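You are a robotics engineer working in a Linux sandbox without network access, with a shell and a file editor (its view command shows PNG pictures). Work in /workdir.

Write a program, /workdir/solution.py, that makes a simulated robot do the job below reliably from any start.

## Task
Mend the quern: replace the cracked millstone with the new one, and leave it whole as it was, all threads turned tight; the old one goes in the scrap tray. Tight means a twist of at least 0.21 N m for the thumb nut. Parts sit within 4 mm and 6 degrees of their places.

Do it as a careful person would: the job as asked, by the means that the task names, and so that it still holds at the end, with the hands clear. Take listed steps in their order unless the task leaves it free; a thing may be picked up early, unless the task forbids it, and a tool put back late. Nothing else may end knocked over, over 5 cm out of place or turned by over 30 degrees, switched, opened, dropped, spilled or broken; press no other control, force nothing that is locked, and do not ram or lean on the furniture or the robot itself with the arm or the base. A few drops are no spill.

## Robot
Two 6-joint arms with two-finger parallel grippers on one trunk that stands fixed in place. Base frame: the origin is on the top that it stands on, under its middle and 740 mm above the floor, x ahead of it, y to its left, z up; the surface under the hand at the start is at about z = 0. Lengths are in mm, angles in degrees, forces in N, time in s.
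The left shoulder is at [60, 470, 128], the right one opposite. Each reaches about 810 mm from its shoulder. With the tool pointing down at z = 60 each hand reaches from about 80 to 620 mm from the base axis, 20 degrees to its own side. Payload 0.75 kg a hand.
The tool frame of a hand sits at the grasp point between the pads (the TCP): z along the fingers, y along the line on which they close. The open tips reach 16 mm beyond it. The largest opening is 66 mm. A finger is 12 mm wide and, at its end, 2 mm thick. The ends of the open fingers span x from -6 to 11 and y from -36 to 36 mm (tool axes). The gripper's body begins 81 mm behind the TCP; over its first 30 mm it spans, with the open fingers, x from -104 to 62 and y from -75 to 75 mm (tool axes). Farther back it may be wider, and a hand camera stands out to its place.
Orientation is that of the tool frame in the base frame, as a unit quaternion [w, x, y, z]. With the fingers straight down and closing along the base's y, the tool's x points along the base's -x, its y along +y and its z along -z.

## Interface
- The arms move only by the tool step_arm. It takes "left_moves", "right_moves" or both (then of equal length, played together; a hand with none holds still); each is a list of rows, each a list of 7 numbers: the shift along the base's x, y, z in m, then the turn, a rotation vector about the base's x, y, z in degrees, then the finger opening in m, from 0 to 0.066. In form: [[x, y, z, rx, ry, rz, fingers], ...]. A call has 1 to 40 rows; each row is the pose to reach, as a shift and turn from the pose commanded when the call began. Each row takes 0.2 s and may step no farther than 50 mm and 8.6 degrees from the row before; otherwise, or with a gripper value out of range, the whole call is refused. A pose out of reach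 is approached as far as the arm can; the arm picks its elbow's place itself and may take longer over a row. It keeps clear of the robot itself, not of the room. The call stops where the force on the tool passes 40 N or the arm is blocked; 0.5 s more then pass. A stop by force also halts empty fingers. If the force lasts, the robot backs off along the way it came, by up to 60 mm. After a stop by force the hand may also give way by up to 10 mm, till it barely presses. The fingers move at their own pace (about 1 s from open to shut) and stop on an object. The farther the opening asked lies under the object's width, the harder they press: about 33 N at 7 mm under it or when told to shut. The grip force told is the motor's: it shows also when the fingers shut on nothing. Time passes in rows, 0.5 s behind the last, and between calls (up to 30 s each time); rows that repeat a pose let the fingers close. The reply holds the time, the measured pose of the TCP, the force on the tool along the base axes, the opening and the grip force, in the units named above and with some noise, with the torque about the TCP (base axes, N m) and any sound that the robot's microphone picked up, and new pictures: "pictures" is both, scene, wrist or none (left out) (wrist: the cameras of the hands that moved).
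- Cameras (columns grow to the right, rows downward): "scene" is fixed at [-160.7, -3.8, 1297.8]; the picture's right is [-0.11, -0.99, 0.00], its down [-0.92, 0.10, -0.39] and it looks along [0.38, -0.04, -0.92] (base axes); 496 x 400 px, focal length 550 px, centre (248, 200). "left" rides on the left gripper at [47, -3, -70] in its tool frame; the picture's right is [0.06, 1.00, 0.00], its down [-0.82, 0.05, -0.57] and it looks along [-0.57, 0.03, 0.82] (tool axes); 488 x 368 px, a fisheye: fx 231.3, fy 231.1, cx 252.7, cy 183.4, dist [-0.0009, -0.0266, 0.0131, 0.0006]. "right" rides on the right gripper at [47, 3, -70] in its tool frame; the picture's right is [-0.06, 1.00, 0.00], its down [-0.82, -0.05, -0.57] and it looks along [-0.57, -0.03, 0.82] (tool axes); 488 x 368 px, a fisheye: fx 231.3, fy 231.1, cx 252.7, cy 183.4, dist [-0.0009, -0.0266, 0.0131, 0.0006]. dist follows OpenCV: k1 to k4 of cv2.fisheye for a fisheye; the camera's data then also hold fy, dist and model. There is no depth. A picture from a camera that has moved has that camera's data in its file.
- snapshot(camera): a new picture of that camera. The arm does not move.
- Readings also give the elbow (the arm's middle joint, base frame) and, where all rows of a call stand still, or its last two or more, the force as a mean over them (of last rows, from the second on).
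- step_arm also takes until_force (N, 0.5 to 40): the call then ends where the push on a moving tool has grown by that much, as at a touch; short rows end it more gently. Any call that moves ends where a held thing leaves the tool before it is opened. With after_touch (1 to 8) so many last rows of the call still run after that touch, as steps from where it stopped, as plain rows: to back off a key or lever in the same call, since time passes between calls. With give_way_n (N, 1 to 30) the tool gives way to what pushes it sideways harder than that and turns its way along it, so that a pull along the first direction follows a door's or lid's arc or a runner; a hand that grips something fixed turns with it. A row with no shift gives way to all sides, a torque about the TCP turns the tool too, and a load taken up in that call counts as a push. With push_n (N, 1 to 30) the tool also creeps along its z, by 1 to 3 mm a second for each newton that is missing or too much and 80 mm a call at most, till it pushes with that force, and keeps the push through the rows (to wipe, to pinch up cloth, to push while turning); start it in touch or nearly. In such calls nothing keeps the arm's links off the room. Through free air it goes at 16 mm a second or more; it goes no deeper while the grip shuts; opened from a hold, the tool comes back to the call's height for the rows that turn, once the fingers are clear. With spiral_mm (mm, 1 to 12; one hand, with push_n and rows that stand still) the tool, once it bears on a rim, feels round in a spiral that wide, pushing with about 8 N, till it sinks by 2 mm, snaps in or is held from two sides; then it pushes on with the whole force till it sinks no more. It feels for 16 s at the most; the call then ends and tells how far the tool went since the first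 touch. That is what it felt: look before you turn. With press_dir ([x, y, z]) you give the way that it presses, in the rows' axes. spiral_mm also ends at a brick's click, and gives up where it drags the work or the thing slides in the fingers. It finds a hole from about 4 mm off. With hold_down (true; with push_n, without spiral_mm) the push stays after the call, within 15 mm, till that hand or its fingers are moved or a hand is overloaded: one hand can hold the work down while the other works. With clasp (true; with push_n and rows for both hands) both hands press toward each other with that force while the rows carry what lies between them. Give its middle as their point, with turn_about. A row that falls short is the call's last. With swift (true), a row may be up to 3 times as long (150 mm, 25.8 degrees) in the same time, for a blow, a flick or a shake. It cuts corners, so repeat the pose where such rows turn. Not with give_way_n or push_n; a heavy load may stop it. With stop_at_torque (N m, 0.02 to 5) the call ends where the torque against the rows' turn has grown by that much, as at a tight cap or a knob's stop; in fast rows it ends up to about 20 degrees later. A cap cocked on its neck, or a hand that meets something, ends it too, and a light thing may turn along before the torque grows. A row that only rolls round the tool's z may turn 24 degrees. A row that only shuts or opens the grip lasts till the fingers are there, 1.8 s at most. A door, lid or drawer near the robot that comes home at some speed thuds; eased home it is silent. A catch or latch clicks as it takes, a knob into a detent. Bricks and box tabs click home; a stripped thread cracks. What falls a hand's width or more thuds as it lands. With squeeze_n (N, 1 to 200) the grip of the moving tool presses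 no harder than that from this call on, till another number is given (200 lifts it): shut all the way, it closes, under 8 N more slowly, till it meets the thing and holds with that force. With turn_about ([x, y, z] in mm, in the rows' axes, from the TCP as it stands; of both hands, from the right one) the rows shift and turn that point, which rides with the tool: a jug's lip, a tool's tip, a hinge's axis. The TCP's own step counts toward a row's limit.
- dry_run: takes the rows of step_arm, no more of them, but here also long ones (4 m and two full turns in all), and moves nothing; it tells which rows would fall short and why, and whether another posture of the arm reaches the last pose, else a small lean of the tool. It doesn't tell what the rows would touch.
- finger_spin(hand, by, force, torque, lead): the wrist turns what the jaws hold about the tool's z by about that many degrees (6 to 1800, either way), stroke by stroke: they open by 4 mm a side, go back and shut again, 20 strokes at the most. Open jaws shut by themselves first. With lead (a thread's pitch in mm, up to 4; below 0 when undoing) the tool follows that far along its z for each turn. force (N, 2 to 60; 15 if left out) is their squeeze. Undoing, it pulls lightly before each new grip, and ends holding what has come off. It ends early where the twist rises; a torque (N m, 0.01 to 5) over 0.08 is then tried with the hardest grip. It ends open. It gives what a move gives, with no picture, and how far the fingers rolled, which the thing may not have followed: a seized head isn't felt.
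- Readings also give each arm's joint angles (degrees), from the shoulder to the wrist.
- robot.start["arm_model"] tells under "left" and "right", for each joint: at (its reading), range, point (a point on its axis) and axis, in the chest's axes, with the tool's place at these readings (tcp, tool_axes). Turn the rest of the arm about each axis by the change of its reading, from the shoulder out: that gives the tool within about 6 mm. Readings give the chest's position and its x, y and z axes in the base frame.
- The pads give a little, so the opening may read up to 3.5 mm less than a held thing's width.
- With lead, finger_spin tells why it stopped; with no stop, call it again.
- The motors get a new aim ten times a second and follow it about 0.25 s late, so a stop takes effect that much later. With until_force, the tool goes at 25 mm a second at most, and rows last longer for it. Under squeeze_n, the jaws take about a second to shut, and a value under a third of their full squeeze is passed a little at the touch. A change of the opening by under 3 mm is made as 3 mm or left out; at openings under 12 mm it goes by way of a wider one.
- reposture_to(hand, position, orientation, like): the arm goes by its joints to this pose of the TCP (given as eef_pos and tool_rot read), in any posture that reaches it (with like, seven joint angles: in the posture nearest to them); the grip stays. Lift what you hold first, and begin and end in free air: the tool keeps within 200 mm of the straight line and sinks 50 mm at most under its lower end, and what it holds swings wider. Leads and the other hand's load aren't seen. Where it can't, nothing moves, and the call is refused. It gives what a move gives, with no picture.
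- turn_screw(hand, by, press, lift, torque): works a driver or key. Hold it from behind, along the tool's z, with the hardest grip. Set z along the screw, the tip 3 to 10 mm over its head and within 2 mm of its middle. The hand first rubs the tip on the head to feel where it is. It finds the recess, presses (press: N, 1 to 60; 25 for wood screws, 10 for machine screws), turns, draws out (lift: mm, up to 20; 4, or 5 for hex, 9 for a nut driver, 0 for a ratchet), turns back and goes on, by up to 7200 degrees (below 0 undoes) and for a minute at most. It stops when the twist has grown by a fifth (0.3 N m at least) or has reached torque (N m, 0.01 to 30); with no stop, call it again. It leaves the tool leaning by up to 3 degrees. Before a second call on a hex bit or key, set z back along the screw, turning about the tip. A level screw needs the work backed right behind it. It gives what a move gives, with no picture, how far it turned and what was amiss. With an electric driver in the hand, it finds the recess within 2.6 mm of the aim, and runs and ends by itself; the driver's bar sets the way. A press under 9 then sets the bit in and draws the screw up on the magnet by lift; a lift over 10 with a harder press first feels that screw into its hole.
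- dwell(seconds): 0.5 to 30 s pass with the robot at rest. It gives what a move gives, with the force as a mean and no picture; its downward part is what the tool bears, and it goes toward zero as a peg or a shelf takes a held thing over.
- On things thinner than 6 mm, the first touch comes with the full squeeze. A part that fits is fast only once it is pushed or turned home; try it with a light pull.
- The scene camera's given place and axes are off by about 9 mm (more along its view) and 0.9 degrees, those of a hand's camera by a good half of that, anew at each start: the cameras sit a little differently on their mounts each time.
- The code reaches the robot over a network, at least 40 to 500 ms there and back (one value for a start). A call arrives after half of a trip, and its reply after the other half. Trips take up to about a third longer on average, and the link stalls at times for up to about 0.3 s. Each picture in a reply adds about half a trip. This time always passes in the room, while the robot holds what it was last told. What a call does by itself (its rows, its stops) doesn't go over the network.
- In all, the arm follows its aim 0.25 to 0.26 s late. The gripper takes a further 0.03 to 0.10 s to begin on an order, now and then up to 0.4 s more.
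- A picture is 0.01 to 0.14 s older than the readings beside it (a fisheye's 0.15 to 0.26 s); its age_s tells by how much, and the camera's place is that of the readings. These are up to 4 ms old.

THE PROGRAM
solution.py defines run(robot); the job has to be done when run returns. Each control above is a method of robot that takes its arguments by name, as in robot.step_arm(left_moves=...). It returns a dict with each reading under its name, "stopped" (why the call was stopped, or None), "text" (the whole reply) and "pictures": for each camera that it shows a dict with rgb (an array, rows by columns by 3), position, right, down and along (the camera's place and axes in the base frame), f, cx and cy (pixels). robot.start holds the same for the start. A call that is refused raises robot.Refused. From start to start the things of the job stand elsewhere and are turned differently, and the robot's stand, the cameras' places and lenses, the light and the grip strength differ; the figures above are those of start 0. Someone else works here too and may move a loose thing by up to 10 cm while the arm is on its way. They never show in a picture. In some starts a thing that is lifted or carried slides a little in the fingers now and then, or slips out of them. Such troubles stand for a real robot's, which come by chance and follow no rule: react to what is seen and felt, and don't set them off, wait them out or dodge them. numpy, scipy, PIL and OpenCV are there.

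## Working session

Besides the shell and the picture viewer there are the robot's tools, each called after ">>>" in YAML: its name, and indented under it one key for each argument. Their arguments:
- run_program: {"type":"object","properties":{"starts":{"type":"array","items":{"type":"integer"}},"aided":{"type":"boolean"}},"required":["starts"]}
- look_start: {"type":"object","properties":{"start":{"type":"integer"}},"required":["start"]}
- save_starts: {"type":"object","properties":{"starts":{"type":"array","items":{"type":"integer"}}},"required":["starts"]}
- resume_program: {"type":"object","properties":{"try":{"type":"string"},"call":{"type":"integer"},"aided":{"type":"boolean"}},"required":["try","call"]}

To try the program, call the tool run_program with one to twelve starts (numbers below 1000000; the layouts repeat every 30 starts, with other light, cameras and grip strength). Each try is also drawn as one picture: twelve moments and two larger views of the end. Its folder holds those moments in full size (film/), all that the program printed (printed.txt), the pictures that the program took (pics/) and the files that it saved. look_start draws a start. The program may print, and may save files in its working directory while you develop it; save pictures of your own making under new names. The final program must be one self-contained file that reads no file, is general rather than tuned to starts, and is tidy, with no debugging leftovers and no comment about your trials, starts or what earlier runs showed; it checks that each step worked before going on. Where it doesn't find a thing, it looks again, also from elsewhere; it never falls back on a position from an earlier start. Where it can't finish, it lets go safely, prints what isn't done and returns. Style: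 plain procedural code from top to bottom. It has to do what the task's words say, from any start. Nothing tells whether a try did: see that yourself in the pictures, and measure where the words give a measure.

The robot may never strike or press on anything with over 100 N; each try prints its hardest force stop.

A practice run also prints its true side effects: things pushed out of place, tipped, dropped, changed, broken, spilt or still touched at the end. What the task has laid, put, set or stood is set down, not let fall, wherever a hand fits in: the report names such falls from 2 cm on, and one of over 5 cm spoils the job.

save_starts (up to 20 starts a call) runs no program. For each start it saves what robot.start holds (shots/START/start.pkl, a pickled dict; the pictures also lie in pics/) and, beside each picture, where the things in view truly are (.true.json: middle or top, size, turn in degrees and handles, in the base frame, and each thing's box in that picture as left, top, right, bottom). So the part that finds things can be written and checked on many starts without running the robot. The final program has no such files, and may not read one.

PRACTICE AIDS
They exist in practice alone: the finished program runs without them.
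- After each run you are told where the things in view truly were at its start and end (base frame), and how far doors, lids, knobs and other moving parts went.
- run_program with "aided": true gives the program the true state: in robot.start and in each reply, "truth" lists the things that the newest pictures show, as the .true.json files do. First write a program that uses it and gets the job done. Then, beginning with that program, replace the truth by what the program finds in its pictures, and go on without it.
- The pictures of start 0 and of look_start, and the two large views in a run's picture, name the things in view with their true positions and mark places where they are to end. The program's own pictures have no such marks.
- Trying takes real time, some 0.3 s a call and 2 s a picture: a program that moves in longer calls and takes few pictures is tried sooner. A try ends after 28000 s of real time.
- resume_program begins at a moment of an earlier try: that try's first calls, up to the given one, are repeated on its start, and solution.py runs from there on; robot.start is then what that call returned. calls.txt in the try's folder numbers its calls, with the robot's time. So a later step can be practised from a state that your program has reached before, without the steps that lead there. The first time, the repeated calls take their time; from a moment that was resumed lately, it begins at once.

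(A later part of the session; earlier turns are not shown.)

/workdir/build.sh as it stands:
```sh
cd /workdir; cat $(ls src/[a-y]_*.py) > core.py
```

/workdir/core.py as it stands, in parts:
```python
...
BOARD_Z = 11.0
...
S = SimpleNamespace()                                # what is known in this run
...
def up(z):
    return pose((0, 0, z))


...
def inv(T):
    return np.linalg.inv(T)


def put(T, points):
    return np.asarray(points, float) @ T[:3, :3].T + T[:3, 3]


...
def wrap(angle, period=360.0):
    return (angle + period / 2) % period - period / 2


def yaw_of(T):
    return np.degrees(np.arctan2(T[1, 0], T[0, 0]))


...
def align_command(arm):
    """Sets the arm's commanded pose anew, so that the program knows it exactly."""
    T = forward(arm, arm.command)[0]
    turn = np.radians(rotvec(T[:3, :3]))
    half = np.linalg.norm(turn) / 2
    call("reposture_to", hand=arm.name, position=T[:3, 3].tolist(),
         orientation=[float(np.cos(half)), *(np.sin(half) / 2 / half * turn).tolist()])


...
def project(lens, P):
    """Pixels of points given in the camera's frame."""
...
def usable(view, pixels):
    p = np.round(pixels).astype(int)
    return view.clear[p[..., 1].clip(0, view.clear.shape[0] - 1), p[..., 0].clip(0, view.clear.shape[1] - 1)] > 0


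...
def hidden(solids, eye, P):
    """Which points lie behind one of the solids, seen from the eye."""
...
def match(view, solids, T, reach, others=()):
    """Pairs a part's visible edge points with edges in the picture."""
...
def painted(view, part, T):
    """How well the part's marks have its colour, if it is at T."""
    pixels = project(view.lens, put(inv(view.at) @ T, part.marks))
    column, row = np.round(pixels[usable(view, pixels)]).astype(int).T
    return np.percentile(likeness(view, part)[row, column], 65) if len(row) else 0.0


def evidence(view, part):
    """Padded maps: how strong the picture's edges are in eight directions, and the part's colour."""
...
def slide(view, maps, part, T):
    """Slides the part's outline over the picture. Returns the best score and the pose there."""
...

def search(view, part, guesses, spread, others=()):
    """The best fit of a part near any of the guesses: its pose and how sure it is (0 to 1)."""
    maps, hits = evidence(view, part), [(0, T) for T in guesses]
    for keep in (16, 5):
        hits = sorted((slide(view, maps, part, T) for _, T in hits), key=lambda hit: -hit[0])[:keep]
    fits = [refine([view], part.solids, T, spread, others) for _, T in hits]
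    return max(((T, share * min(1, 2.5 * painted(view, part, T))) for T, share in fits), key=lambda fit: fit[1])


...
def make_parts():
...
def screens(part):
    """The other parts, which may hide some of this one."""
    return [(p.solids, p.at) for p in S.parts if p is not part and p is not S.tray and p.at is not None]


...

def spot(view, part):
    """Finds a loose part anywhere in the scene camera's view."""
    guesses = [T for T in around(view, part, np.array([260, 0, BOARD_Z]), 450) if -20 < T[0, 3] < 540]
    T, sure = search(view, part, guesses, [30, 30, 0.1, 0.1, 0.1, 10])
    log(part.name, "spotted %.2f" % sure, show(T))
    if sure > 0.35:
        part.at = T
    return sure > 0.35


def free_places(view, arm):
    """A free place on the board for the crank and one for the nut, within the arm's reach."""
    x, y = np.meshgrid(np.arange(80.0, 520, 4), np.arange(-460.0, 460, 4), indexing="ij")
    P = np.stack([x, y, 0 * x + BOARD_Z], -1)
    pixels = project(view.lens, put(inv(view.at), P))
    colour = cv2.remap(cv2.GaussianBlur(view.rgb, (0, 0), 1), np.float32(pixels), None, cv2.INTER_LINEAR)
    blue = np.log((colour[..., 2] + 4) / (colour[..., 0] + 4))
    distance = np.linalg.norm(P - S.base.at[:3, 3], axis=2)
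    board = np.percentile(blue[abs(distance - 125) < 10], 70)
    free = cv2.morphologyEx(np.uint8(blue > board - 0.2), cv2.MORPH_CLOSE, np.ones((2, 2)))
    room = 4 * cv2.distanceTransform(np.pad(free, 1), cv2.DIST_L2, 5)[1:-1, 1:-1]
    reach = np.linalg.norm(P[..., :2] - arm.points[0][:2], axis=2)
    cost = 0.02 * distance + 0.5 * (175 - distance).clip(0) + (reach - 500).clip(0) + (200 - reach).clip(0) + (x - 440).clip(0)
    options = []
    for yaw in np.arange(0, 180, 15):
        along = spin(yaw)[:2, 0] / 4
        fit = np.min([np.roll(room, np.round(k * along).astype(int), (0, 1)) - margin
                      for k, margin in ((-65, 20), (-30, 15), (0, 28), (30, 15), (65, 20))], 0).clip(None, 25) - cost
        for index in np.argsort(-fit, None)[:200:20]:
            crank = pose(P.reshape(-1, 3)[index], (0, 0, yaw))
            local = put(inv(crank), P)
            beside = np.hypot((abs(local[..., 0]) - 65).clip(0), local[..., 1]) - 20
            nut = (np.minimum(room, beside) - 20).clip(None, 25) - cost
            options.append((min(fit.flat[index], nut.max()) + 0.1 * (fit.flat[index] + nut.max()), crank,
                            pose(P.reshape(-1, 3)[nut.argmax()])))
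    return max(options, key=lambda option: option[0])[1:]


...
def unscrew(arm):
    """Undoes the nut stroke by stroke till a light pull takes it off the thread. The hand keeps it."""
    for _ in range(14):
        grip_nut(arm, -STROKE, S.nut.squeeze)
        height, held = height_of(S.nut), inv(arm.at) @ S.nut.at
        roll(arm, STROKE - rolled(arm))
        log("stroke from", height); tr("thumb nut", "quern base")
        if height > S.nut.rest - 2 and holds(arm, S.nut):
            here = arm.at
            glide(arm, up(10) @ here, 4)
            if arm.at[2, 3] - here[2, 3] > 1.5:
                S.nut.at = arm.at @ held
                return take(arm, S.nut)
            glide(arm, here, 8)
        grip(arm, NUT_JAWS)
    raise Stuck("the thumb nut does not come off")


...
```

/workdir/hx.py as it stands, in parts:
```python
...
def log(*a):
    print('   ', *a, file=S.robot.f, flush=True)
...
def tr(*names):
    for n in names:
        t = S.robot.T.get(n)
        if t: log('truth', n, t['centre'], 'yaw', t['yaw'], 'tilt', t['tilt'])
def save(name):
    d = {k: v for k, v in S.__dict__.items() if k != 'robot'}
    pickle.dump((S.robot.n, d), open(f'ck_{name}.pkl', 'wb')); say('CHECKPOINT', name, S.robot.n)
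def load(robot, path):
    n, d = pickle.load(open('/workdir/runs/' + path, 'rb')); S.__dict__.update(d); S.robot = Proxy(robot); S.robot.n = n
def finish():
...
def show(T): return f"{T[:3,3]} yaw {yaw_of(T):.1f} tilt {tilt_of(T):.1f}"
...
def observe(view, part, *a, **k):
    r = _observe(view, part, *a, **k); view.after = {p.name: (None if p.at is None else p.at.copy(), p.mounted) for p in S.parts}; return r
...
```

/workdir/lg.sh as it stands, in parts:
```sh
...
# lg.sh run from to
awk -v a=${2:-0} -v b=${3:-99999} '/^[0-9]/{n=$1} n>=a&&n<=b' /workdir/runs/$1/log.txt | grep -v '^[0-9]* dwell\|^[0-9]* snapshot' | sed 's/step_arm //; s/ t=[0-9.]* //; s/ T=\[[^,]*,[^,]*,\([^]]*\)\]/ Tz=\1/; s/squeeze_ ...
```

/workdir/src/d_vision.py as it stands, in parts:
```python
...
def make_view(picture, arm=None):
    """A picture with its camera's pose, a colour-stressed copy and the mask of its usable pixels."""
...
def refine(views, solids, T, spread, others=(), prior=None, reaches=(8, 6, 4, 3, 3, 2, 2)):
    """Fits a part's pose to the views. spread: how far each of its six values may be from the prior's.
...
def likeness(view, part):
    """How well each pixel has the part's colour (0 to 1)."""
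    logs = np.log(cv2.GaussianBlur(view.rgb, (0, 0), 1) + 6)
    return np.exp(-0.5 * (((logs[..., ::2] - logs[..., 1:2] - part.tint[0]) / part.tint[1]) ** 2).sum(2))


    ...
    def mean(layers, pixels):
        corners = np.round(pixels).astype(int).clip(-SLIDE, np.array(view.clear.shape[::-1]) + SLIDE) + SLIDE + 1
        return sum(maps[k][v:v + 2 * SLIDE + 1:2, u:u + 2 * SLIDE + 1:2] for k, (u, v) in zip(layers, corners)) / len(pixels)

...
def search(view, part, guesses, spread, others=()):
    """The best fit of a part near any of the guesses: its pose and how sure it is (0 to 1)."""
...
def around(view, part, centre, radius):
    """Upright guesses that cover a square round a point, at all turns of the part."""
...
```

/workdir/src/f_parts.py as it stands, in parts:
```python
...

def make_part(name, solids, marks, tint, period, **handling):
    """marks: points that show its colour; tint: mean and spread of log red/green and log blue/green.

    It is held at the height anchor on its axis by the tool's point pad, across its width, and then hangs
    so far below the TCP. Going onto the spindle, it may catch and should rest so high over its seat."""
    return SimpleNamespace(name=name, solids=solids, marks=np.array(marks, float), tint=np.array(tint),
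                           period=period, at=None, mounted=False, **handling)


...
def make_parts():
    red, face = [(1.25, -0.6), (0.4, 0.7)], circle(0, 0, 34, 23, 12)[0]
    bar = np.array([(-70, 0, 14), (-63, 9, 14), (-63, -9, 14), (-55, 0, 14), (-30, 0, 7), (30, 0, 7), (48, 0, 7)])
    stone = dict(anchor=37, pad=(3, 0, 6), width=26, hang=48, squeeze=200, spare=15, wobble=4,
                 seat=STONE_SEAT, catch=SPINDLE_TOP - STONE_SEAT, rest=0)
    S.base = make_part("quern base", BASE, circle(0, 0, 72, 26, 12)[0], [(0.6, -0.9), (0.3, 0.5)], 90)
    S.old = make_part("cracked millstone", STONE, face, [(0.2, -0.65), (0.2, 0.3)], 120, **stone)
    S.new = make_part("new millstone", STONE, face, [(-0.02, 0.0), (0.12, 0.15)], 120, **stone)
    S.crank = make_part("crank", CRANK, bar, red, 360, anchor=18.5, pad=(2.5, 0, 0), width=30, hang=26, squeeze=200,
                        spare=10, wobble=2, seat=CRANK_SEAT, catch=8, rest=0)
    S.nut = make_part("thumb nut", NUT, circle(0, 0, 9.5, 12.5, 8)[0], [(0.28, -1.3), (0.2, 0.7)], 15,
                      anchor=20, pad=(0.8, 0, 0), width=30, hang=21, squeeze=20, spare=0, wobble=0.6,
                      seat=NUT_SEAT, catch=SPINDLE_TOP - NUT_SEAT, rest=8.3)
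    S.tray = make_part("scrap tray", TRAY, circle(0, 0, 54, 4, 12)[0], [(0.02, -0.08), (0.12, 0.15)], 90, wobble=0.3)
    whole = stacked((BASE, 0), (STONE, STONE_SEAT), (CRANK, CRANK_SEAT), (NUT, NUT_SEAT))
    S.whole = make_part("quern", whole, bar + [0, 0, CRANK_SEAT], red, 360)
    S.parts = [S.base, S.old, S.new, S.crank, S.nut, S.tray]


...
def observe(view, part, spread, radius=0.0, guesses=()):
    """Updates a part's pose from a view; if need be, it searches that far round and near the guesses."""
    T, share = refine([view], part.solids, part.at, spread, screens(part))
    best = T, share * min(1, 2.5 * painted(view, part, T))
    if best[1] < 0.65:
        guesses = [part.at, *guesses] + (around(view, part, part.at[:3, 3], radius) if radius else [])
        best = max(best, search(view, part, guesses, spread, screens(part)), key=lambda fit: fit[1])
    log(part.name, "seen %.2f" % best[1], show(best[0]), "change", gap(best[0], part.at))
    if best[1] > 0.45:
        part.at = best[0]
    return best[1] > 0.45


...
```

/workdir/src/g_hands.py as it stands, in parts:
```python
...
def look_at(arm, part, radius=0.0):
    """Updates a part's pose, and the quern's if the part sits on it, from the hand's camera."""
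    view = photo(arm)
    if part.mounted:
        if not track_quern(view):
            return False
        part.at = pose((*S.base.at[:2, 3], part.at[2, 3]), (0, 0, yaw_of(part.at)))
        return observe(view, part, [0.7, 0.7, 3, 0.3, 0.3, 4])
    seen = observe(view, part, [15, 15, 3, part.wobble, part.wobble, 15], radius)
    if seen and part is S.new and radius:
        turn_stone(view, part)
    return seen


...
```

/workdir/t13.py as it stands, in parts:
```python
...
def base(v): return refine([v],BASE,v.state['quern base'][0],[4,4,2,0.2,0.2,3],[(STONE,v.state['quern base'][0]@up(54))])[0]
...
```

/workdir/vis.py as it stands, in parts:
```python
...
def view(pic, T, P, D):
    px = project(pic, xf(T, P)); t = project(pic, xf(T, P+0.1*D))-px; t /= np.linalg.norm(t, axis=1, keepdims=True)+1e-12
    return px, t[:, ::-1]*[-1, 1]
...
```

```bash
cd /workdir; export OMP_NUM_THREADS=1; cat > col.py <<'EOF'
from hx import *
import glob
make_parts()
out={}
for f in sorted(glob.glob('runs/01[4-9]_*/views.pkl')+glob.glob('runs/0[2-9]*/views.pkl')):
    for v in pickle.load(open(f,'rb')):
        st=getattr(v,'after',None)
        if st is None: continue
        for p in S.parts: p.at=st[p.name][0]
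        logs=np.log(cv2.GaussianBlur(v.rgb,(0,0),1)+6)
        for p in S.parts[1:]:
            if p.at is None: continue
            M=put(p.at,p.marks); px=project(v.lens,put(inv(v.at),M)); ok=usable(v,px)
            for so,pl in screens(p): ok&=~hidden(so,put(inv(pl),v.at[:3,3]),put(inv(pl),M))
            if ok.sum()<4 or np.linalg.norm(v.at[:3,3]-p.at[:3,3])>260: continue
            c,r=np.round(px[ok]).astype(int).T
            t=logs[r,c][:,::2]-logs[r,c][:,1:2]
            out.setdefault(p.name,[]).append((*np.median(t,0),painted(v,p,p.at)))
np.set_printoptions(precision=2)
for k,a in out.items():
    a=np.array(a); print(k,len(a)); print(np.percentile(a,[0,3,20,50,80,97,100],axis=0).T)
EOF
python3 col.py
```

```text
cracked millstone 53
[[ 0.13  0.14  0.15  0.16  0.18  0.18  0.19]
 [-0.66 -0.65 -0.63 -0.53 -0.52 -0.52 -0.51]
 [ 0.84  0.87  0.89  0.91  0.97  0.98  0.99]]
scrap tray 7
[[-0.01 -0.01  0.01  0.02  0.06  0.08  0.09]
 [-0.23 -0.23 -0.18 -0.13 -0.11 -0.08 -0.08]
 [ 0.09  0.15  0.52  0.96  0.96  0.97  0.97]]
new millstone 58
[[-0.07 -0.07 -0.03 -0.02  0.02  0.03  0.04]
 [-0.08 -0.07 -0.06 -0.03 -0.02 -0.   -0.  ]
 [ 0.6   0.79  0.85  0.91  0.98  0.99  0.99]]
crank 61
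[[ 0.22  0.4   0.52  1.12  1.28  1.45  1.47]
 [-1.01 -0.95 -0.74 -0.41 -0.06 -0.04 -0.03]
 [ 0.04  0.15  0.26  0.76  0.93  0.97  0.98]]
thumb nut 78
[[ 0.05  0.17  0.23  0.28  0.32  0.33  0.34]
 [-2.12 -2.06 -1.96 -1.75 -1.1  -0.7  -0.29]
 [ 0.19  0.52  0.64  0.79  0.94  0.98  0.99]]
```

```bash
cd /workdir; export OMP_NUM_THREADS=1; python3 - <<'EOF'
import re
def sub(f,a,b,n=1):
    s=open(f).read(); assert s.count(a)>=1,(f,a); assert n==0 or s.count(a)==n,(f,a,s.count(a)); open(f,'w').write(s.replace(a,b))
sub('src/d_vision.py','''    return np.exp(-0.5 * (((logs[..., ::2] - logs[..., 1:2] - part.tint[0]) / part.tint[1]) ** 2).sum(2))''',
'''    ratios = logs[..., ::2] - logs[..., 1:2]
    return np.max([np.exp(-0.5 * (((ratios - tint[:2]) / tint[2:]) ** 2).sum(2)) for tint in part.tints], 0)''')
sub('src/f_parts.py','''def make_part(name, solids, marks, tint, period, **handling):
    """marks: points that show its colour; tint: mean and spread of log red/green and log blue/green.
''','''def make_part(name, solids, marks, tints, period, **handling):
    """marks: points that show its colour; tints: means and spreads of log red/green and log blue/green.
''')
sub('src/f_parts.py','tint=np.array(tint),','tints=np.array(tints),')
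sub('src/f_parts.py','red, face = [(1.25, -0.6), (0.4, 0.7)], circle','red, face = [(1.25, -0.6, 0.4, 0.7), (0.55, -0.08, 0.22, 0.15)], circle')
sub('src/f_parts.py','[(0.6, -0.9), (0.3, 0.5)]','[(0.6, -0.9, 0.3, 0.5)]')
sub('src/f_parts.py','[(0.2, -0.65), (0.2, 0.3)]','[(0.2, -0.65, 0.2, 0.3)]')
sub('src/f_parts.py','[(-0.02, 0.0), (0.12, 0.15)]','[(-0.02, 0.0, 0.12, 0.15)]')
sub('src/f_parts.py','[(0.28, -1.3), (0.2, 0.7)]','[(0.28, -1.4, 0.2, 0.7)]')
sub('src/f_parts.py','[(0.02, -0.08), (0.12, 0.15)]','[(0.02, -0.1, 0.12, 0.15)]')
sub('src/f_parts.py','''    """Updates a part's pose from a view; if need be, it searches that far round and near the guesses."""
    T, share = refine([view], part.solids, part.at, spread, screens(part))
    best = T, share * min(1, 2.5 * painted(view, part, T))
    if best[1] < 0.65:
        guesses = [part.at, *guesses] + (around(view, part, part.at[:3, 3], radius) if radius else [])
        best = max(best, search(view, part, guesses, spread, screens(part)), key=lambda fit: fit[1])
''','''    """Updates a part's pose from a view; if need be, it tries the guesses and searches that far round."""
    best = refine([view], part.solids, part.at, spread, screens(part))
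    if best[1] < 0.65:
        fits = [best] + [refine([view], part.solids, T, spread, screens(part)) for T in guesses]
        fits = [(T, share * min(1, 0.5 + 2.5 * painted(view, part, T))) for T, share in fits]
        if not part.mounted:
            guesses = [part.at, *guesses] + (around(view, part, part.at[:3, 3], radius) if radius else [])
            fits.append(search(view, part, guesses, spread, screens(part)))
        best = max(fits, key=lambda fit: fit[1])
''')
sub('src/g_hands.py','''        return observe(view, part, [0.7, 0.7, 3, 0.3, 0.3, 4])''','''        return observe(view, part, [0.7, 0.7, 3, 0.3, 0.3, 4], guesses=[up(z) @ part.at for z in (-8, -4, 4, 8)])''')
EOF
sh build.sh; python3 col.py
cat > sc.py <<'EOF'
from hx import *
import json, multiprocessing as mp
core.log=lambda *a:None
def one(k):
    st=pickle.load(open(f'shots/{k}/start.pkl','rb')); tr={t['name']:t for t in json.load(open(f'shots/{k}/pics/000_scene.true.json'))['things']}
    S.scene_fix=np.eye(4); make_parts(); v=make_view(st['pictures']['scene'])
    T,s=search(v,S.whole,around(v,S.whole,np.array([300,0,BOARD_Z]),190),[30,30,.1,.1,.1,10])
    o=f"{k} quern {s:.2f} {T[:2,3]-tr['thumb nut']['centre'][:2]} {wrap(yaw_of(T)-tr['quern base']['yaw']):.0f}"
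    for p,n in ((S.new,'millstone'),(S.tray,'scrap tray')):
        T,s=search(v,p,[T for T in around(v,p,np.array([260,0,BOARD_Z]),450) if -20<T[0,3]<540],[30,30,.1,.1,.1,10])
        o+=f" | {n[:5]} {s:.2f} {T[:2,3]-tr[n]['centre'][:2] if n in tr else None}"
    return o+f" mean {v.rgb.mean((0,1))}"
if __name__=='__main__':
    with mp.Pool(4) as p:
        for o in p.imap(one,[int(a) for a in sys.argv[1:]]): print(o)
EOF
nproc; time python3 sc.py $(seq 30 49) $(seq 60 79)
```

```text
cracked millstone 53
[[ 0.13  0.14  0.15  0.16  0.18  0.18  0.19]
 [-0.66 -0.65 -0.63 -0.53 -0.52 -0.52 -0.51]
 [ 0.84  0.87  0.89  0.91  0.97  0.98  0.99]]
scrap tray 7
[[-0.01 -0.01  0.01  0.02  0.06  0.08  0.09]
 [-0.23 -0.23 -0.18 -0.13 -0.11 -0.08 -0.08]
 [ 0.11  0.18  0.57  0.96  0.96  0.98  0.99]]
new millstone 58
[[-0.07 -0.07 -0.03 -0.02  0.02  0.03  0.04]
 [-0.08 -0.07 -0.06 -0.03 -0.02 -0.   -0.  ]
 [ 0.6   0.79  0.85  0.91  0.98  0.99  0.99]]
crank 61
[[ 0.22  0.4   0.52  1.12  1.28  1.45  1.47]
 [-1.01 -0.95 -0.74 -0.41 -0.06 -0.04 -0.03]
 [ 0.49  0.74  0.81  0.91  0.96  0.97  0.98]]
thumb nut 78
[[ 0.05  0.17  0.23  0.28  0.32  0.33  0.34]
 [-2.12 -2.06 -1.96 -1.75 -1.1  -0.7  -0.29]
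 [ 0.15  0.54  0.73  0.85  0.94  0.96  0.98]]
1
30 quern 0.76 [-30.1   7.4] 0 | mills 0.84 [-30.3   7. ] | scrap 0.71 [-31.7   7.6] mean [92.1 80.7 68.8]
31 quern 0.81 [ 1.  -3.9] -0 | mills 0.84 [ 0.6 -2.9] | scrap 0.70 [-2. -4.] mean [97.7 90.8 77.6]
32 quern 0.46 [  5.8 -17.1] 1 | mills 0.60 [ 5.1 -8.6] | scrap 0.75 [  5.7 -23.7] mean [140.4 123.7 106.5]
33 quern 0.75 [ 2.  14.1] -1 | mills 0.81 [ 4.2 16.2] | scrap 0.87 [ 1.8 15.2] mean [134. 125. 113.]
34 quern 0.75 [-6.  -1.6] 0 | mills 0.53 [-4.  -1.8] | scrap 0.75 [-7.8 -0.7] mean [94.7 90.8 76.2]
35 quern 0.76 [-6.8 10.7] 0 | mills 0.79 [-6.5  9.1] | scrap 0.71 [358.1 337. ] mean [111.9 106.1  90.5]
36 quern 0.74 [7. 1.] 1 | mills 0.76 [ 4.6 -5.1] | scrap 0.70 [9.9 4. ] mean [115.4 105.1  89.2]
37 quern 0.75 [ 4.  -3.3] -1 | mills 0.78 [ 6.1 -0. ] | scrap 0.66 [-1.3 -0.5] mean [137.  126.5 107.1]
38 quern 0.66 [13.5 -8.8] 1 | mills 0.77 [ 12.5 -12.6] | scrap 0.74 [15.4 -8.9] mean [105.9  93.1  75.1]
39 quern 0.65 [12.9 12.8] 0 | mills 0.81 [11.5 14.7] | scrap 0.73 [12.7 11.5] mean [134.9 118.1  97.6]
40 quern 0.71 [ 3.1 -4.6] -0 | mills 0.74 [ 1.4 -2.1] | scrap 0.66 [ 1.9 -8.9] mean [124.  111.3  95.8]
41 quern 0.71 [-6.4 -3.6] -0 | mills 0.79 [-5.6 -2.7] | scrap 0.49 [-7.2 -4.9] mean [123.4 104.3  88.6]
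42 quern 0.85 [-14.2   2.9] 0 | mills 0.85 [-12.4  -1.2] | scrap 0.73 [-15.1   8. ] mean [119.9 106.4  85.8]
43 quern 0.74 [12.6 21.5] -1 | mills 0.78 [14.8 23.5] | scrap 0.86 None mean [121.4 110.4  94.3]
44 quern 0.59 [ -3.7 -19.6] -1 | mills 0.64 [ -8.  -16.2] | scrap 0.46 [-18.2 -26. ] mean [142.4 129.4 115.2]
45 quern 0.80 [-8.6 10.8] -1 | mills 0.76 [-2.4 13.1] | scrap 0.77 [-12.6  12.3] mean [137.4 124.1 107.4]
46 quern 0.72 [ -7.6 -17.5] -0 | mills 0.76 [ -8.9 -17.2] | scrap 0.71 [-12.  -22.6] mean [109.2  96.6  80.6]
47 quern 0.84 [ 4.9 -7.4] -1 | mills 0.82 [10.7 -8.8] | scrap 0.80 [ 4.6 -5. ] mean [100.4  84.7  64.3]
48 quern 0.57 [ 8.8 -0.1] -0 | mills 0.56 [7. 7.] | scrap 0.63 [ 4.9 -4.7] mean [145.9 130.6 107.2]
49 quern 0.74 [-0.5 16.8] 0 | mills 0.71 [-4.3 18.2] | scrap 0.56 [ 1.2 12.6] mean [113.8 104.9  92.8]
60 quern 0.80 [5.5 2.5] -0 | mills 0.74 [ 8.8 -0.9] | scrap 0.56 [4.8 6.6] mean [161.4 149.5 131.7]
61 quern 0.80 [  3.8 -21.7] 0 | mills 0.83 [  1.2 -24. ] | scrap 0.69 [  2.5 -26.2] mean [138.7 125.1 110. ]
62 quern 0.79 [1.9 7.3] -1 | mills 0.83 [2.5 8.5] | scrap 0.67 [-0.4  5.1] mean [146.3 139.9 123.6]
63 quern 0.73 [-13.7   7.4] -0 | mills 0.73 [-13.4   7.1] | scrap 0.82 [-14.5   7.6] mean [104.   99.8  90.3]
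64 quern 0.69 [-5.7 14.2] -0 | mills 0.71 [-1.1 12.6] | scrap 0.70 [-5.8 21. ] mean [136.4 126.9 113.1]
65 quern 0.75 [4.4 8.7] -1 | mills 0.84 [8.2 7.2] | scrap 0.66 [ 4.  13.7] mean [122.6 118.7 109.3]
66 quern 0.82 [-10.8   5. ] 0 | mills 0.78 [-12.2   3.5] | scrap 0.82 [-12.1   4.3] mean [133.8 130.9 124.8]
67 quern 0.61 [ 13.2 -17. ] 0 | mills 0.70 [ 11.6 -15.6] | scrap 0.73 [ 12.6 -19.1] mean [142.2 140.7 136.2]
68 quern 0.74 [ 9.5 11.6] -1 | mills 0.81 [11.  12.4] | scrap 0.62 [ 8.6 15. ] mean [123.3 111.8  96.5]
69 quern 0.71 [-1.6  1. ] -0 | mills 0.75 [-0.3  2.6] | scrap 0.73 [-2.9  0.1] mean [123.7 111.1  92.7]
70 quern 0.74 [-10.2 -28.8] -0 | mills 0.85 [-12.1 -28.9] | scrap 0.61 [-12.7 -30.1] mean [131.8 123.  103.7]
71 quern 0.80 [-2.2 -6.3] 0 | mills 0.73 [-2.8 -8.3] | scrap 0.85 [ 0.2 -5.9] mean [116.1 110.9 100.7]
72 quern 0.87 [ 10.2 -11. ] -1 | mills 0.78 [ 13.  -10.3] | scrap 0.78 [  7.6 -10.9] mean [126.5 109.7  96.5]
73 quern 0.77 [-5.3 -5.1] -1 | mills 0.77 [-3.1 -5.9] | scrap 0.63 None mean [119.2 113.  100.4]
74 quern 0.73 [-16.4  16.5] 1 | mills 0.78 [-14.1  11.6] | scrap 0.66 [-11.8  17. ] mean [105.8  93.4  74.9]
75 quern 0.85 [-18.8   4.8] -0 | mills 0.75 [-14.8   6.9] | scrap 0.91 [-22.1   9.3] mean [112.8  97.6  72.9]
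76 quern 0.82 [23.1 -9.5] -1 | mills 0.74 [ 26. -10.] | scrap 0.69 [ 19.1 -10.4] mean [110.3 103.1  93.3]
77 quern 0.79 [  2.  -20.8] -1 | mills 0.84 [  4.1 -20.2] | scrap 0.93 [  1.8 -19.5] mean [111.3  92.7  72.6]
78 quern 0.89 [-5.5  2.5] 1 | mills 0.60 [-9.4 -0.5] | scrap 0.85 None mean [136.5 127.7 116. ]
79 quern 0.77 [ -8.1 -10.8] -1 | mills 0.72 [ -4.8 -11.8] | scrap 0.70 [-11.8 -10.1] mean [100.9  97.9  90.3]
real	1m39.408s
user	3m15.427s
sys	0m1.254s
```

```bash
cd /workdir; python3 -c "
import cv2,numpy as np
ims=[cv2.resize(cv2.imread(f'shots/{k}/pics/000_scene.png'),None,fx=1.5,fy=1.5,interpolation=cv2.INTER_CUBIC) for k in (32,35,44,48)]
cv2.imwrite('v/a.png',np.vstack([np.hstack(ims[:2]),np.hstack(ims[2:])]))"
```

```text
(no output)
```

View /workdir/v/a.png

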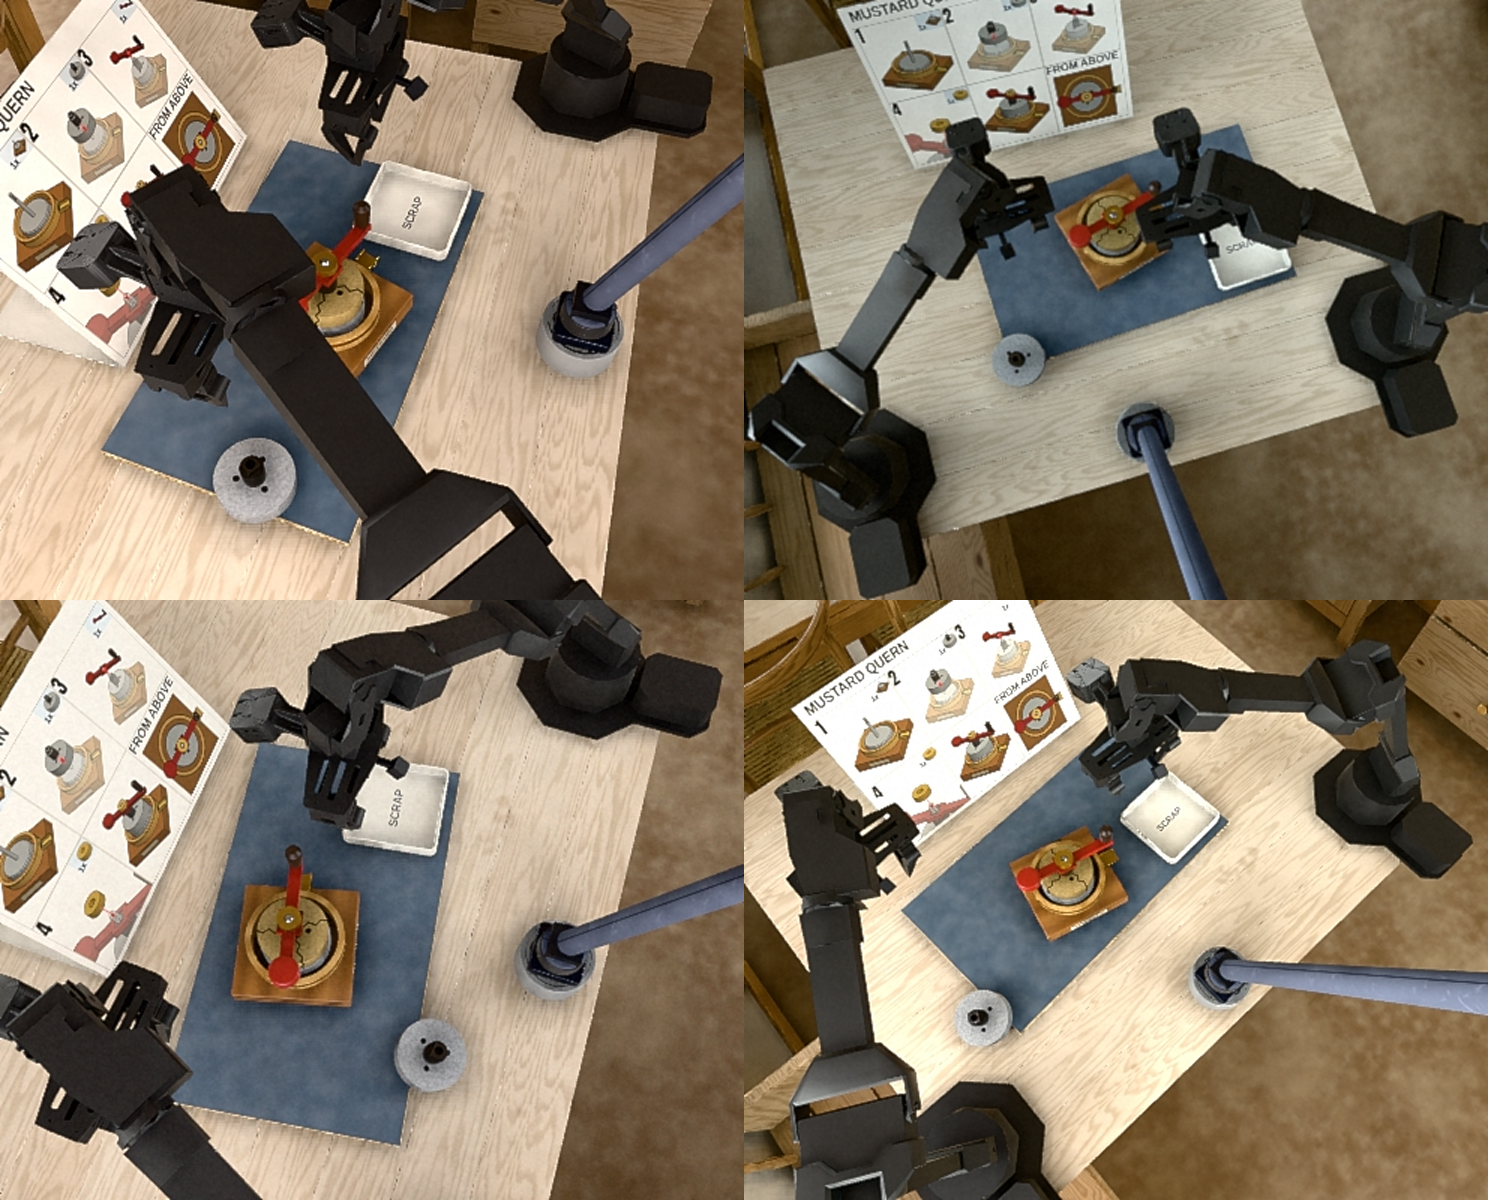

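```bash
cd /workdir; export OMP_NUM_THREADS=1; cat > ed.py <<'EOF'
def sub(f,a,b,n=1):
    f='/workdir/src/'+f+'.py'
    s=open(f).read(); assert s.count(a)>=1,(f,a); assert n==0 or s.count(a)==n,(f,a,s.count(a)); open(f,'w').write(s.replace(a,b))
def cut(f,a,b,new):
    f='/workdir/src/'+f+'.py'
    s=open(f).read(); i=s.index(a); j=s.index(b,i) if b else len(s); open(f,'w').write(s[:i]+new+s[j:])
EOF
python3 - <<'EOF'
from ed import *
sub('d_vision','''def search(view, part, guesses, spread, others=()):
    """The best fit of a part near any of the guesses: its pose and how sure it is (0 to 1)."""
    maps, hits = evidence(view, part), [(0, T) for T in guesses]
    for keep in (16, 5):
        hits = sorted((slide(view, maps, part, T) for _, T in hits), key=lambda hit: -hit[0])[:keep]
    fits = [refine([view], part.solids, T, spread, others) for _, T in hits]
    return max(((T, share * min(1, 2.5 * painted(view, part, T))) for T, share in fits), key=lambda fit: fit[1])
''','''def search(view, part, guesses, spread, others=(), allowed=lambda T: True):
    """The best fit of a part near any of the guesses: its pose and how sure it is (0 to 1)."""
    maps, hits = evidence(view, part), [(0, T) for T in guesses]
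    for keep in (16, 5):
        hits = sorted((slide(view, maps, part, T) for _, T in hits), key=lambda hit: -hit[0] * allowed(hit[1]))[:keep]
    fits = [refine([view], part.solids, T, spread, others) for _, T in hits]
    return max(((T, share * min(1, 2.5 * painted(view, part, T)) * allowed(T)) for T, share in fits), key=lambda fit: fit[1])
''')
cut('f_parts','def spot(view, part):','    reach = np.linalg.norm(P[..., :2]','''def bare_board(view):
    """A 4 mm grid of points at the board's height, and at which of them the scene camera sees the blue board."""
    x, y = np.meshgrid(np.arange(0.0, 600, 4), np.arange(-460.0, 460, 4), indexing="ij")
    P = np.stack([x, y, 0 * x + BOARD_Z], -1)
    pixels = project(view.lens, put(inv(view.at), P))
    colour = cv2.remap(cv2.GaussianBlur(view.rgb, (0, 0), 1), np.float32(pixels), None, cv2.INTER_LINEAR)
    blue = np.log((colour[..., 2] + 4) / (colour[..., 0] + 4))
    board = np.percentile(blue[abs(np.linalg.norm(P - S.base.at[:3, 3], axis=2) - 125) < 10], 70)
    bare = cv2.morphologyEx(np.uint8(blue > board - 0.2), cv2.MORPH_CLOSE, np.ones((2, 2)))
    _, labels, stats, middles = cv2.connectedComponentsWithStats(bare)
    return P, bare * ((stats[:, cv2.CC_STAT_AREA] > 300) & (middles[:, 1] > 20))[labels]


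def spot(view, part):
    """Finds a loose part on or near the board in the scene camera's view."""
    P, bare = bare_board(view)
    rim = cv2.convexHull(np.float32(P[bare > 0, :2]))

    def on_board(T, margin=80):
        return cv2.pointPolygonTest(rim, T[:2, 3].tolist(), True) > -margin

    guesses = [T for T in around(view, part, np.array([260, 0, BOARD_Z]), 450) if on_board(T, 110)]
    T, sure = search(view, part, guesses, [30, 30, 0.1, 0.1, 0.1, 10], allowed=on_board)
    log(part.name, "spotted %.2f" % sure, show(T))
    if sure > 0.35:
        part.at = T
    return sure > 0.35


def free_places(view, arm):
    """A free place on the board for the crank and one for the nut, within the arm's reach."""
    P, bare = bare_board(view)
    room = 4 * cv2.distanceTransform(np.pad(bare, 1), cv2.DIST_L2, 5)[1:-1, 1:-1]
    distance = np.linalg.norm(P - S.base.at[:3, 3], axis=2)
''')
sub('f_parts','''    cost = 0.02 * distance + 0.5 * (175 - distance).clip(0) + (reach - 500).clip(0) + (200 - reach).clip(0) + (x - 440).clip(0)''',
'''    cost = (0.02 * distance + 0.5 * (175 - distance).clip(0) + (reach - 500).clip(0) + (200 - reach).clip(0)
            + (P[..., 0] - 440).clip(0) + (100 - P[..., 0]).clip(0))''')
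EOF
sh build.sh
cat > sc.py <<'EOF'
from hx import *
import json, multiprocessing as mp
L=[]
core.log=lambda *a:L.append(a[1])
def one(k):
    st=pickle.load(open(f'shots/{k}/start.pkl','rb')); tr={t['name']:t for t in json.load(open(f'shots/{k}/pics/000_scene.true.json'))['things']}
    S.scene_fix=np.eye(4); make_parts(); v=make_view(st['pictures']['scene'])
    T,s=search(v,S.whole,around(v,S.whole,np.array([300,0,BOARD_Z]),190),[30,30,.1,.1,.1,10]); S.base.at=T
    d=T[:2,3]-tr['thumb nut']['centre'][:2]
    o=f"{k} quern {s:.2f}"
    for p,n in ((S.new,'millstone'),(S.tray,'scrap tray')):
        spot(v,p)
        o+=f" | {n[:5]} {L[-1][8:]} {None if p.at is None else p.at[:2,3]-d-tr[n]['centre'][:2] if n in tr else p.at[:2,3]}"
    P,b=bare_board(v)
    return o,b
if __name__=='__main__':
    ims=[]
    with mp.Pool(3) as p:
        for o,b in p.imap(one,[int(a) for a in sys.argv[1:]]): print(o); ims.append(np.pad(b[::-1,::-1]*255,1,constant_values=128).astype(np.uint8))
    while len(ims)%7: ims.append(ims[0]*0)
    cv2.imwrite('v/a.png',np.vstack([np.hstack(ims[i:i+7]) for i in range(0,len(ims),7)]))
EOF
time python3 sc.py $(seq 30 49) $(seq 60 79) | paste - - | column -t -s$'\t'
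```

```text
bash: column: command not found

real	1m35.961s
user	3m4.972s
sys	0m1.408s
```

View /workdir/v/a.png

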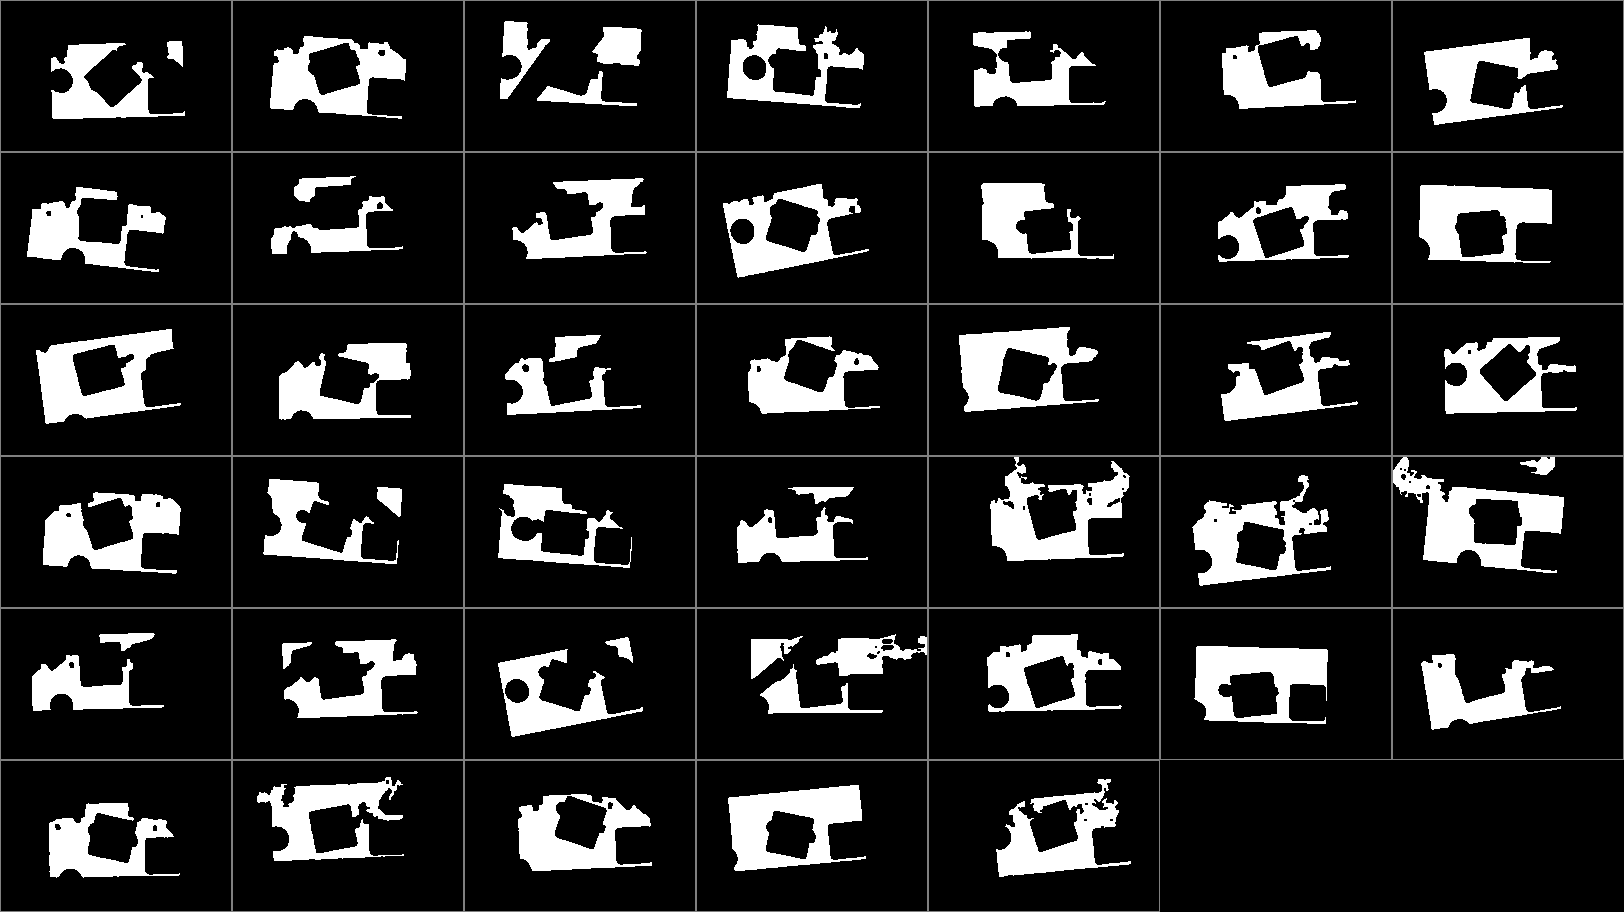

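```bash
cd /workdir; export OMP_NUM_THREADS=1; python3 - <<'EOF'
from ed import *
sub('f_parts','''    board = np.percentile(blue[abs(np.linalg.norm(P - S.base.at[:3, 3], axis=2) - 125) < 10], 70)
    bare = cv2.morphologyEx(np.uint8(blue > board - 0.2), cv2.MORPH_CLOSE, np.ones((2, 2)))
''','''    ring = abs(np.linalg.norm(P - S.base.at[:3, 3], axis=2) - 125) < 10
    bare = blue > np.percentile(blue[ring], 70) - 0.2
    bare &= colour[..., 2] > 0.6 * np.median(colour[ring & bare, 2])
    bare = cv2.morphologyEx(np.uint8(bare), cv2.MORPH_CLOSE, np.ones((2, 2)))
''')
EOF
sh build.sh; python3 sc.py $(seq 30 49) $(seq 60 79) | paste - - | tr -s ' '
```

```text
30 quern 0.76 | mills 0.84 [-0.3 -0.4] | scrap 0.71 [-1.6 0.1]	31 quern 0.81 | mills 0.84 [-0.4 1. ] | scrap 0.70 [-3. -0.1]
32 quern 0.46 | mills 0.60 [-0.6 8.5] | scrap 0.75 [-0.1 -6.7]	33 quern 0.75 | mills 0.81 [2.2 2.2] | scrap 0.87 [-0.2 1.1]
34 quern 0.75 | mills 0.53 [ 2. -0.2] | scrap 0.75 [-1.8 0.9]	35 quern 0.76 | mills 0.79 [ 0.4 -1.6] | scrap 0.62 [-15.5 -0.8]
36 quern 0.74 | mills 0.76 [-2.4 -6.1] | scrap 0.70 [2.9 3. ]	37 quern 0.75 | mills 0.78 [2.1 3.3] | scrap 0.66 [-5.3 2.8]
38 quern 0.66 | mills 0.77 [-1. -3.8] | scrap 0.74 [ 1.9 -0.1]	39 quern 0.65 | mills 0.81 [-1.3 1.9] | scrap 0.73 [-0.2 -1.3]
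40 quern 0.71 | mills 0.74 [-1.7 2.5] | scrap 0.66 [-1.2 -4.3]	41 quern 0.71 | mills 0.79 [0.8 1. ] | scrap 0.49 [-0.8 -1.2]
42 quern 0.85 | mills 0.85 [ 1.7 -4.1] | scrap 0.73 [-0.9 5. ]	43 quern 0.74 | mills 0.78 [2.2 2. ] | scrap 0.86 [ 233.9 -107.4]
44 quern 0.59 | mills 0.64 [-4.2 3.4] | scrap 0.47 [-14.3 -2.9]	45 quern 0.80 | mills 0.76 [6.2 2.3] | scrap 0.77 [-4. 1.6]
46 quern 0.72 | mills 0.76 [-1.3 0.3] | scrap 0.71 [-4.5 -5.1]	47 quern 0.84 | mills 0.82 [ 5.8 -1.4] | scrap 0.80 [-0.3 2.4]
48 quern 0.57 | mills 0.56 [-1.7 7.1] | scrap 0.63 [-3.8 -4.5]	49 quern 0.74 | mills 0.71 [-3.8 1.4] | scrap 0.56 [ 1.6 -4.2]
60 quern 0.80 | mills 0.74 [ 3.3 -3.5] | scrap 0.56 [-0.7 4.1]	61 quern 0.80 | mills 0.83 [-2.6 -2.3] | scrap 0.69 [-1.2 -4.5]
62 quern 0.79 | mills 0.83 [0.6 1.3] | scrap 0.67 [-2.3 -2.2]	63 quern 0.73 | mills 0.73 [ 0.4 -0.4] | scrap 0.82 [-0.8 0.1]
64 quern 0.69 | mills 0.71 [ 4.6 -1.6] | scrap 0.70 [-0.1 6.9]	65 quern 0.75 | mills 0.84 [ 3.8 -1.5] | scrap 0.66 [-0.5 5. ]
66 quern 0.82 | mills 0.78 [-1.4 -1.5] | scrap 0.82 [-1.3 -0.6]	67 quern 0.61 | mills 0.70 [-1.6 1.4] | scrap 0.73 [-0.6 -2.1]
68 quern 0.74 | mills 0.81 [1.4 0.9] | scrap 0.62 [-0.9 3.4]	69 quern 0.71 | mills 0.75 [1.3 1.5] | scrap 0.73 [-1.3 -1. ]
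70 quern 0.74 | mills 0.85 [-1.9 -0.1] | scrap 0.61 [-2.5 -1.3]	71 quern 0.80 | mills 0.73 [-0.6 -2. ] | scrap 0.85 [2.4 0.4]
72 quern 0.87 | mills 0.78 [2.8 0.8] | scrap 0.78 [-2.6 0.2]	73 quern 0.77 | mills 0.77 [ 2.2 -0.8] | scrap 0.63 [ 215.6 -135.6]
74 quern 0.73 | mills 0.78 [ 2.3 -4.9] | scrap 0.65 [4.5 0.5]	75 quern 0.85 | mills 0.75 [4.1 2.1] | scrap 0.91 [-3.3 4.5]
76 quern 0.82 | mills 0.74 [ 3. -0.5] | scrap 0.69 [-3.9 -0.9]	77 quern 0.79 | mills 0.79 [2. 0.6] | scrap 0.93 [-0.2 1.3]
78 quern 0.89 | mills 0.60 [-3.9 -3. ] | scrap 0.85 [ 273.6 -142.6]	79 quern 0.77 | mills 0.72 [ 3.3 -1.1] | scrap 0.70 [-3.7 0.6]
```

```bash
cd /workdir; cat solution.py; cat > sm.py <<'EOF'
"""sm.py runs... : compact summary"""
import sys,re,glob
for run in sys.argv[1:]:
  for d in sorted(glob.glob('/workdir/runs/'+run+'*')):
    try: L=open(d+'/log.txt').read().split('\n')
    except FileNotFoundError: print(d,'no log'); continue
    print('==',d.split('/')[-1]); n=0; ck=[]; low=[]; other=[]; fmax=(0,0); hov=0; t=0
    for l in L:
        m=re.match(r'(\d+) (\w+) t=([\d.]+|None)',l)
        if m:
            n=int(m[1]); t=m[3] if m[3]!='None' else t
            f=re.search(r'F=\[([^\]]*)\]',l)
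            if f: fmax=max(fmax,(round(sum(float(x)**2 for x in f[1].split(','))**.5),n))
            if 'STOPPED' in l and 'torque grew' not in l: other.append(f'{n} '+l[l.index('STOPPED'):][:90])
            if ' # ' in l and 'reposture' not in l: other.append(f'{n} '+l[l.index(' # '):][:110])
            continue
        l=l.strip()
        if l.startswith('CHECKPOINT'): ck.append(l.split()[2])
        m=re.search(r'^(.*) (seen|spotted) ([\d.]+)',l)
        if m and float(m[3])<0.5: low.append(f'{n}:{m[1].split()[-1]}:{m[3]}')
        if l.startswith('slip_on'): w=l.split(); other.append(f'{n} on{w[1]}{w[2][0]} {float(w[3]):.1f}')
        if l.startswith('stroke from') and 'True' in l: other.append(f'{n} tight {l.split()[-1]}')
        if l.startswith(('!','mended','calls')): other.append(f'{n} {l}')
    print(' ck',' '.join(ck),'t',t,'fmax',fmax); 
    if low: print(' low',' '.join(low[:25]))
    print(' ',' | '.join(other[:30]))
    p=[l for l in open(d+'/printed.txt').read().split('\n') if l and not l.startswith(('CHECK','mended','calls'))]
    if p: print('  P:',' / '.join(x.strip() for x in p[-4:])[:400])
EOF
python3 sm.py 018
```

```text
import sys; sys.path.insert(0, '/workdir')
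from hx import *
def run(robot):
    devrun(robot)
== 018_start1
 ck 76 181 216 263 319 372 494 t 733.7 fmax (22, 209)
  315 on0F 0.0 | 368 on0T -0.7 | 411 on0T 6.4 | 489 tight 0.39 | 494 mended | 499 calls 499 real 973 cpu 37
== 018_start5
 ck 76 184 t 434.6 fmax (13, 177)
 low 192:crank:0.36 198:crank:0.35 204:crank:0.45 212:crank:0.46 219:crank:0.43 226:crank:0.40 232:crank:0.38 238:crank:0.34
  238 calls 238 real 524 cpu 28
  P: ~~~~^^^^^^^^^^^^^^^^^^ / File "/workdir/core.py", line 991, in pick / raise Stuck(f"the {part.name} could not be gripped") / core.Stuck: the crank could not be gripped
```

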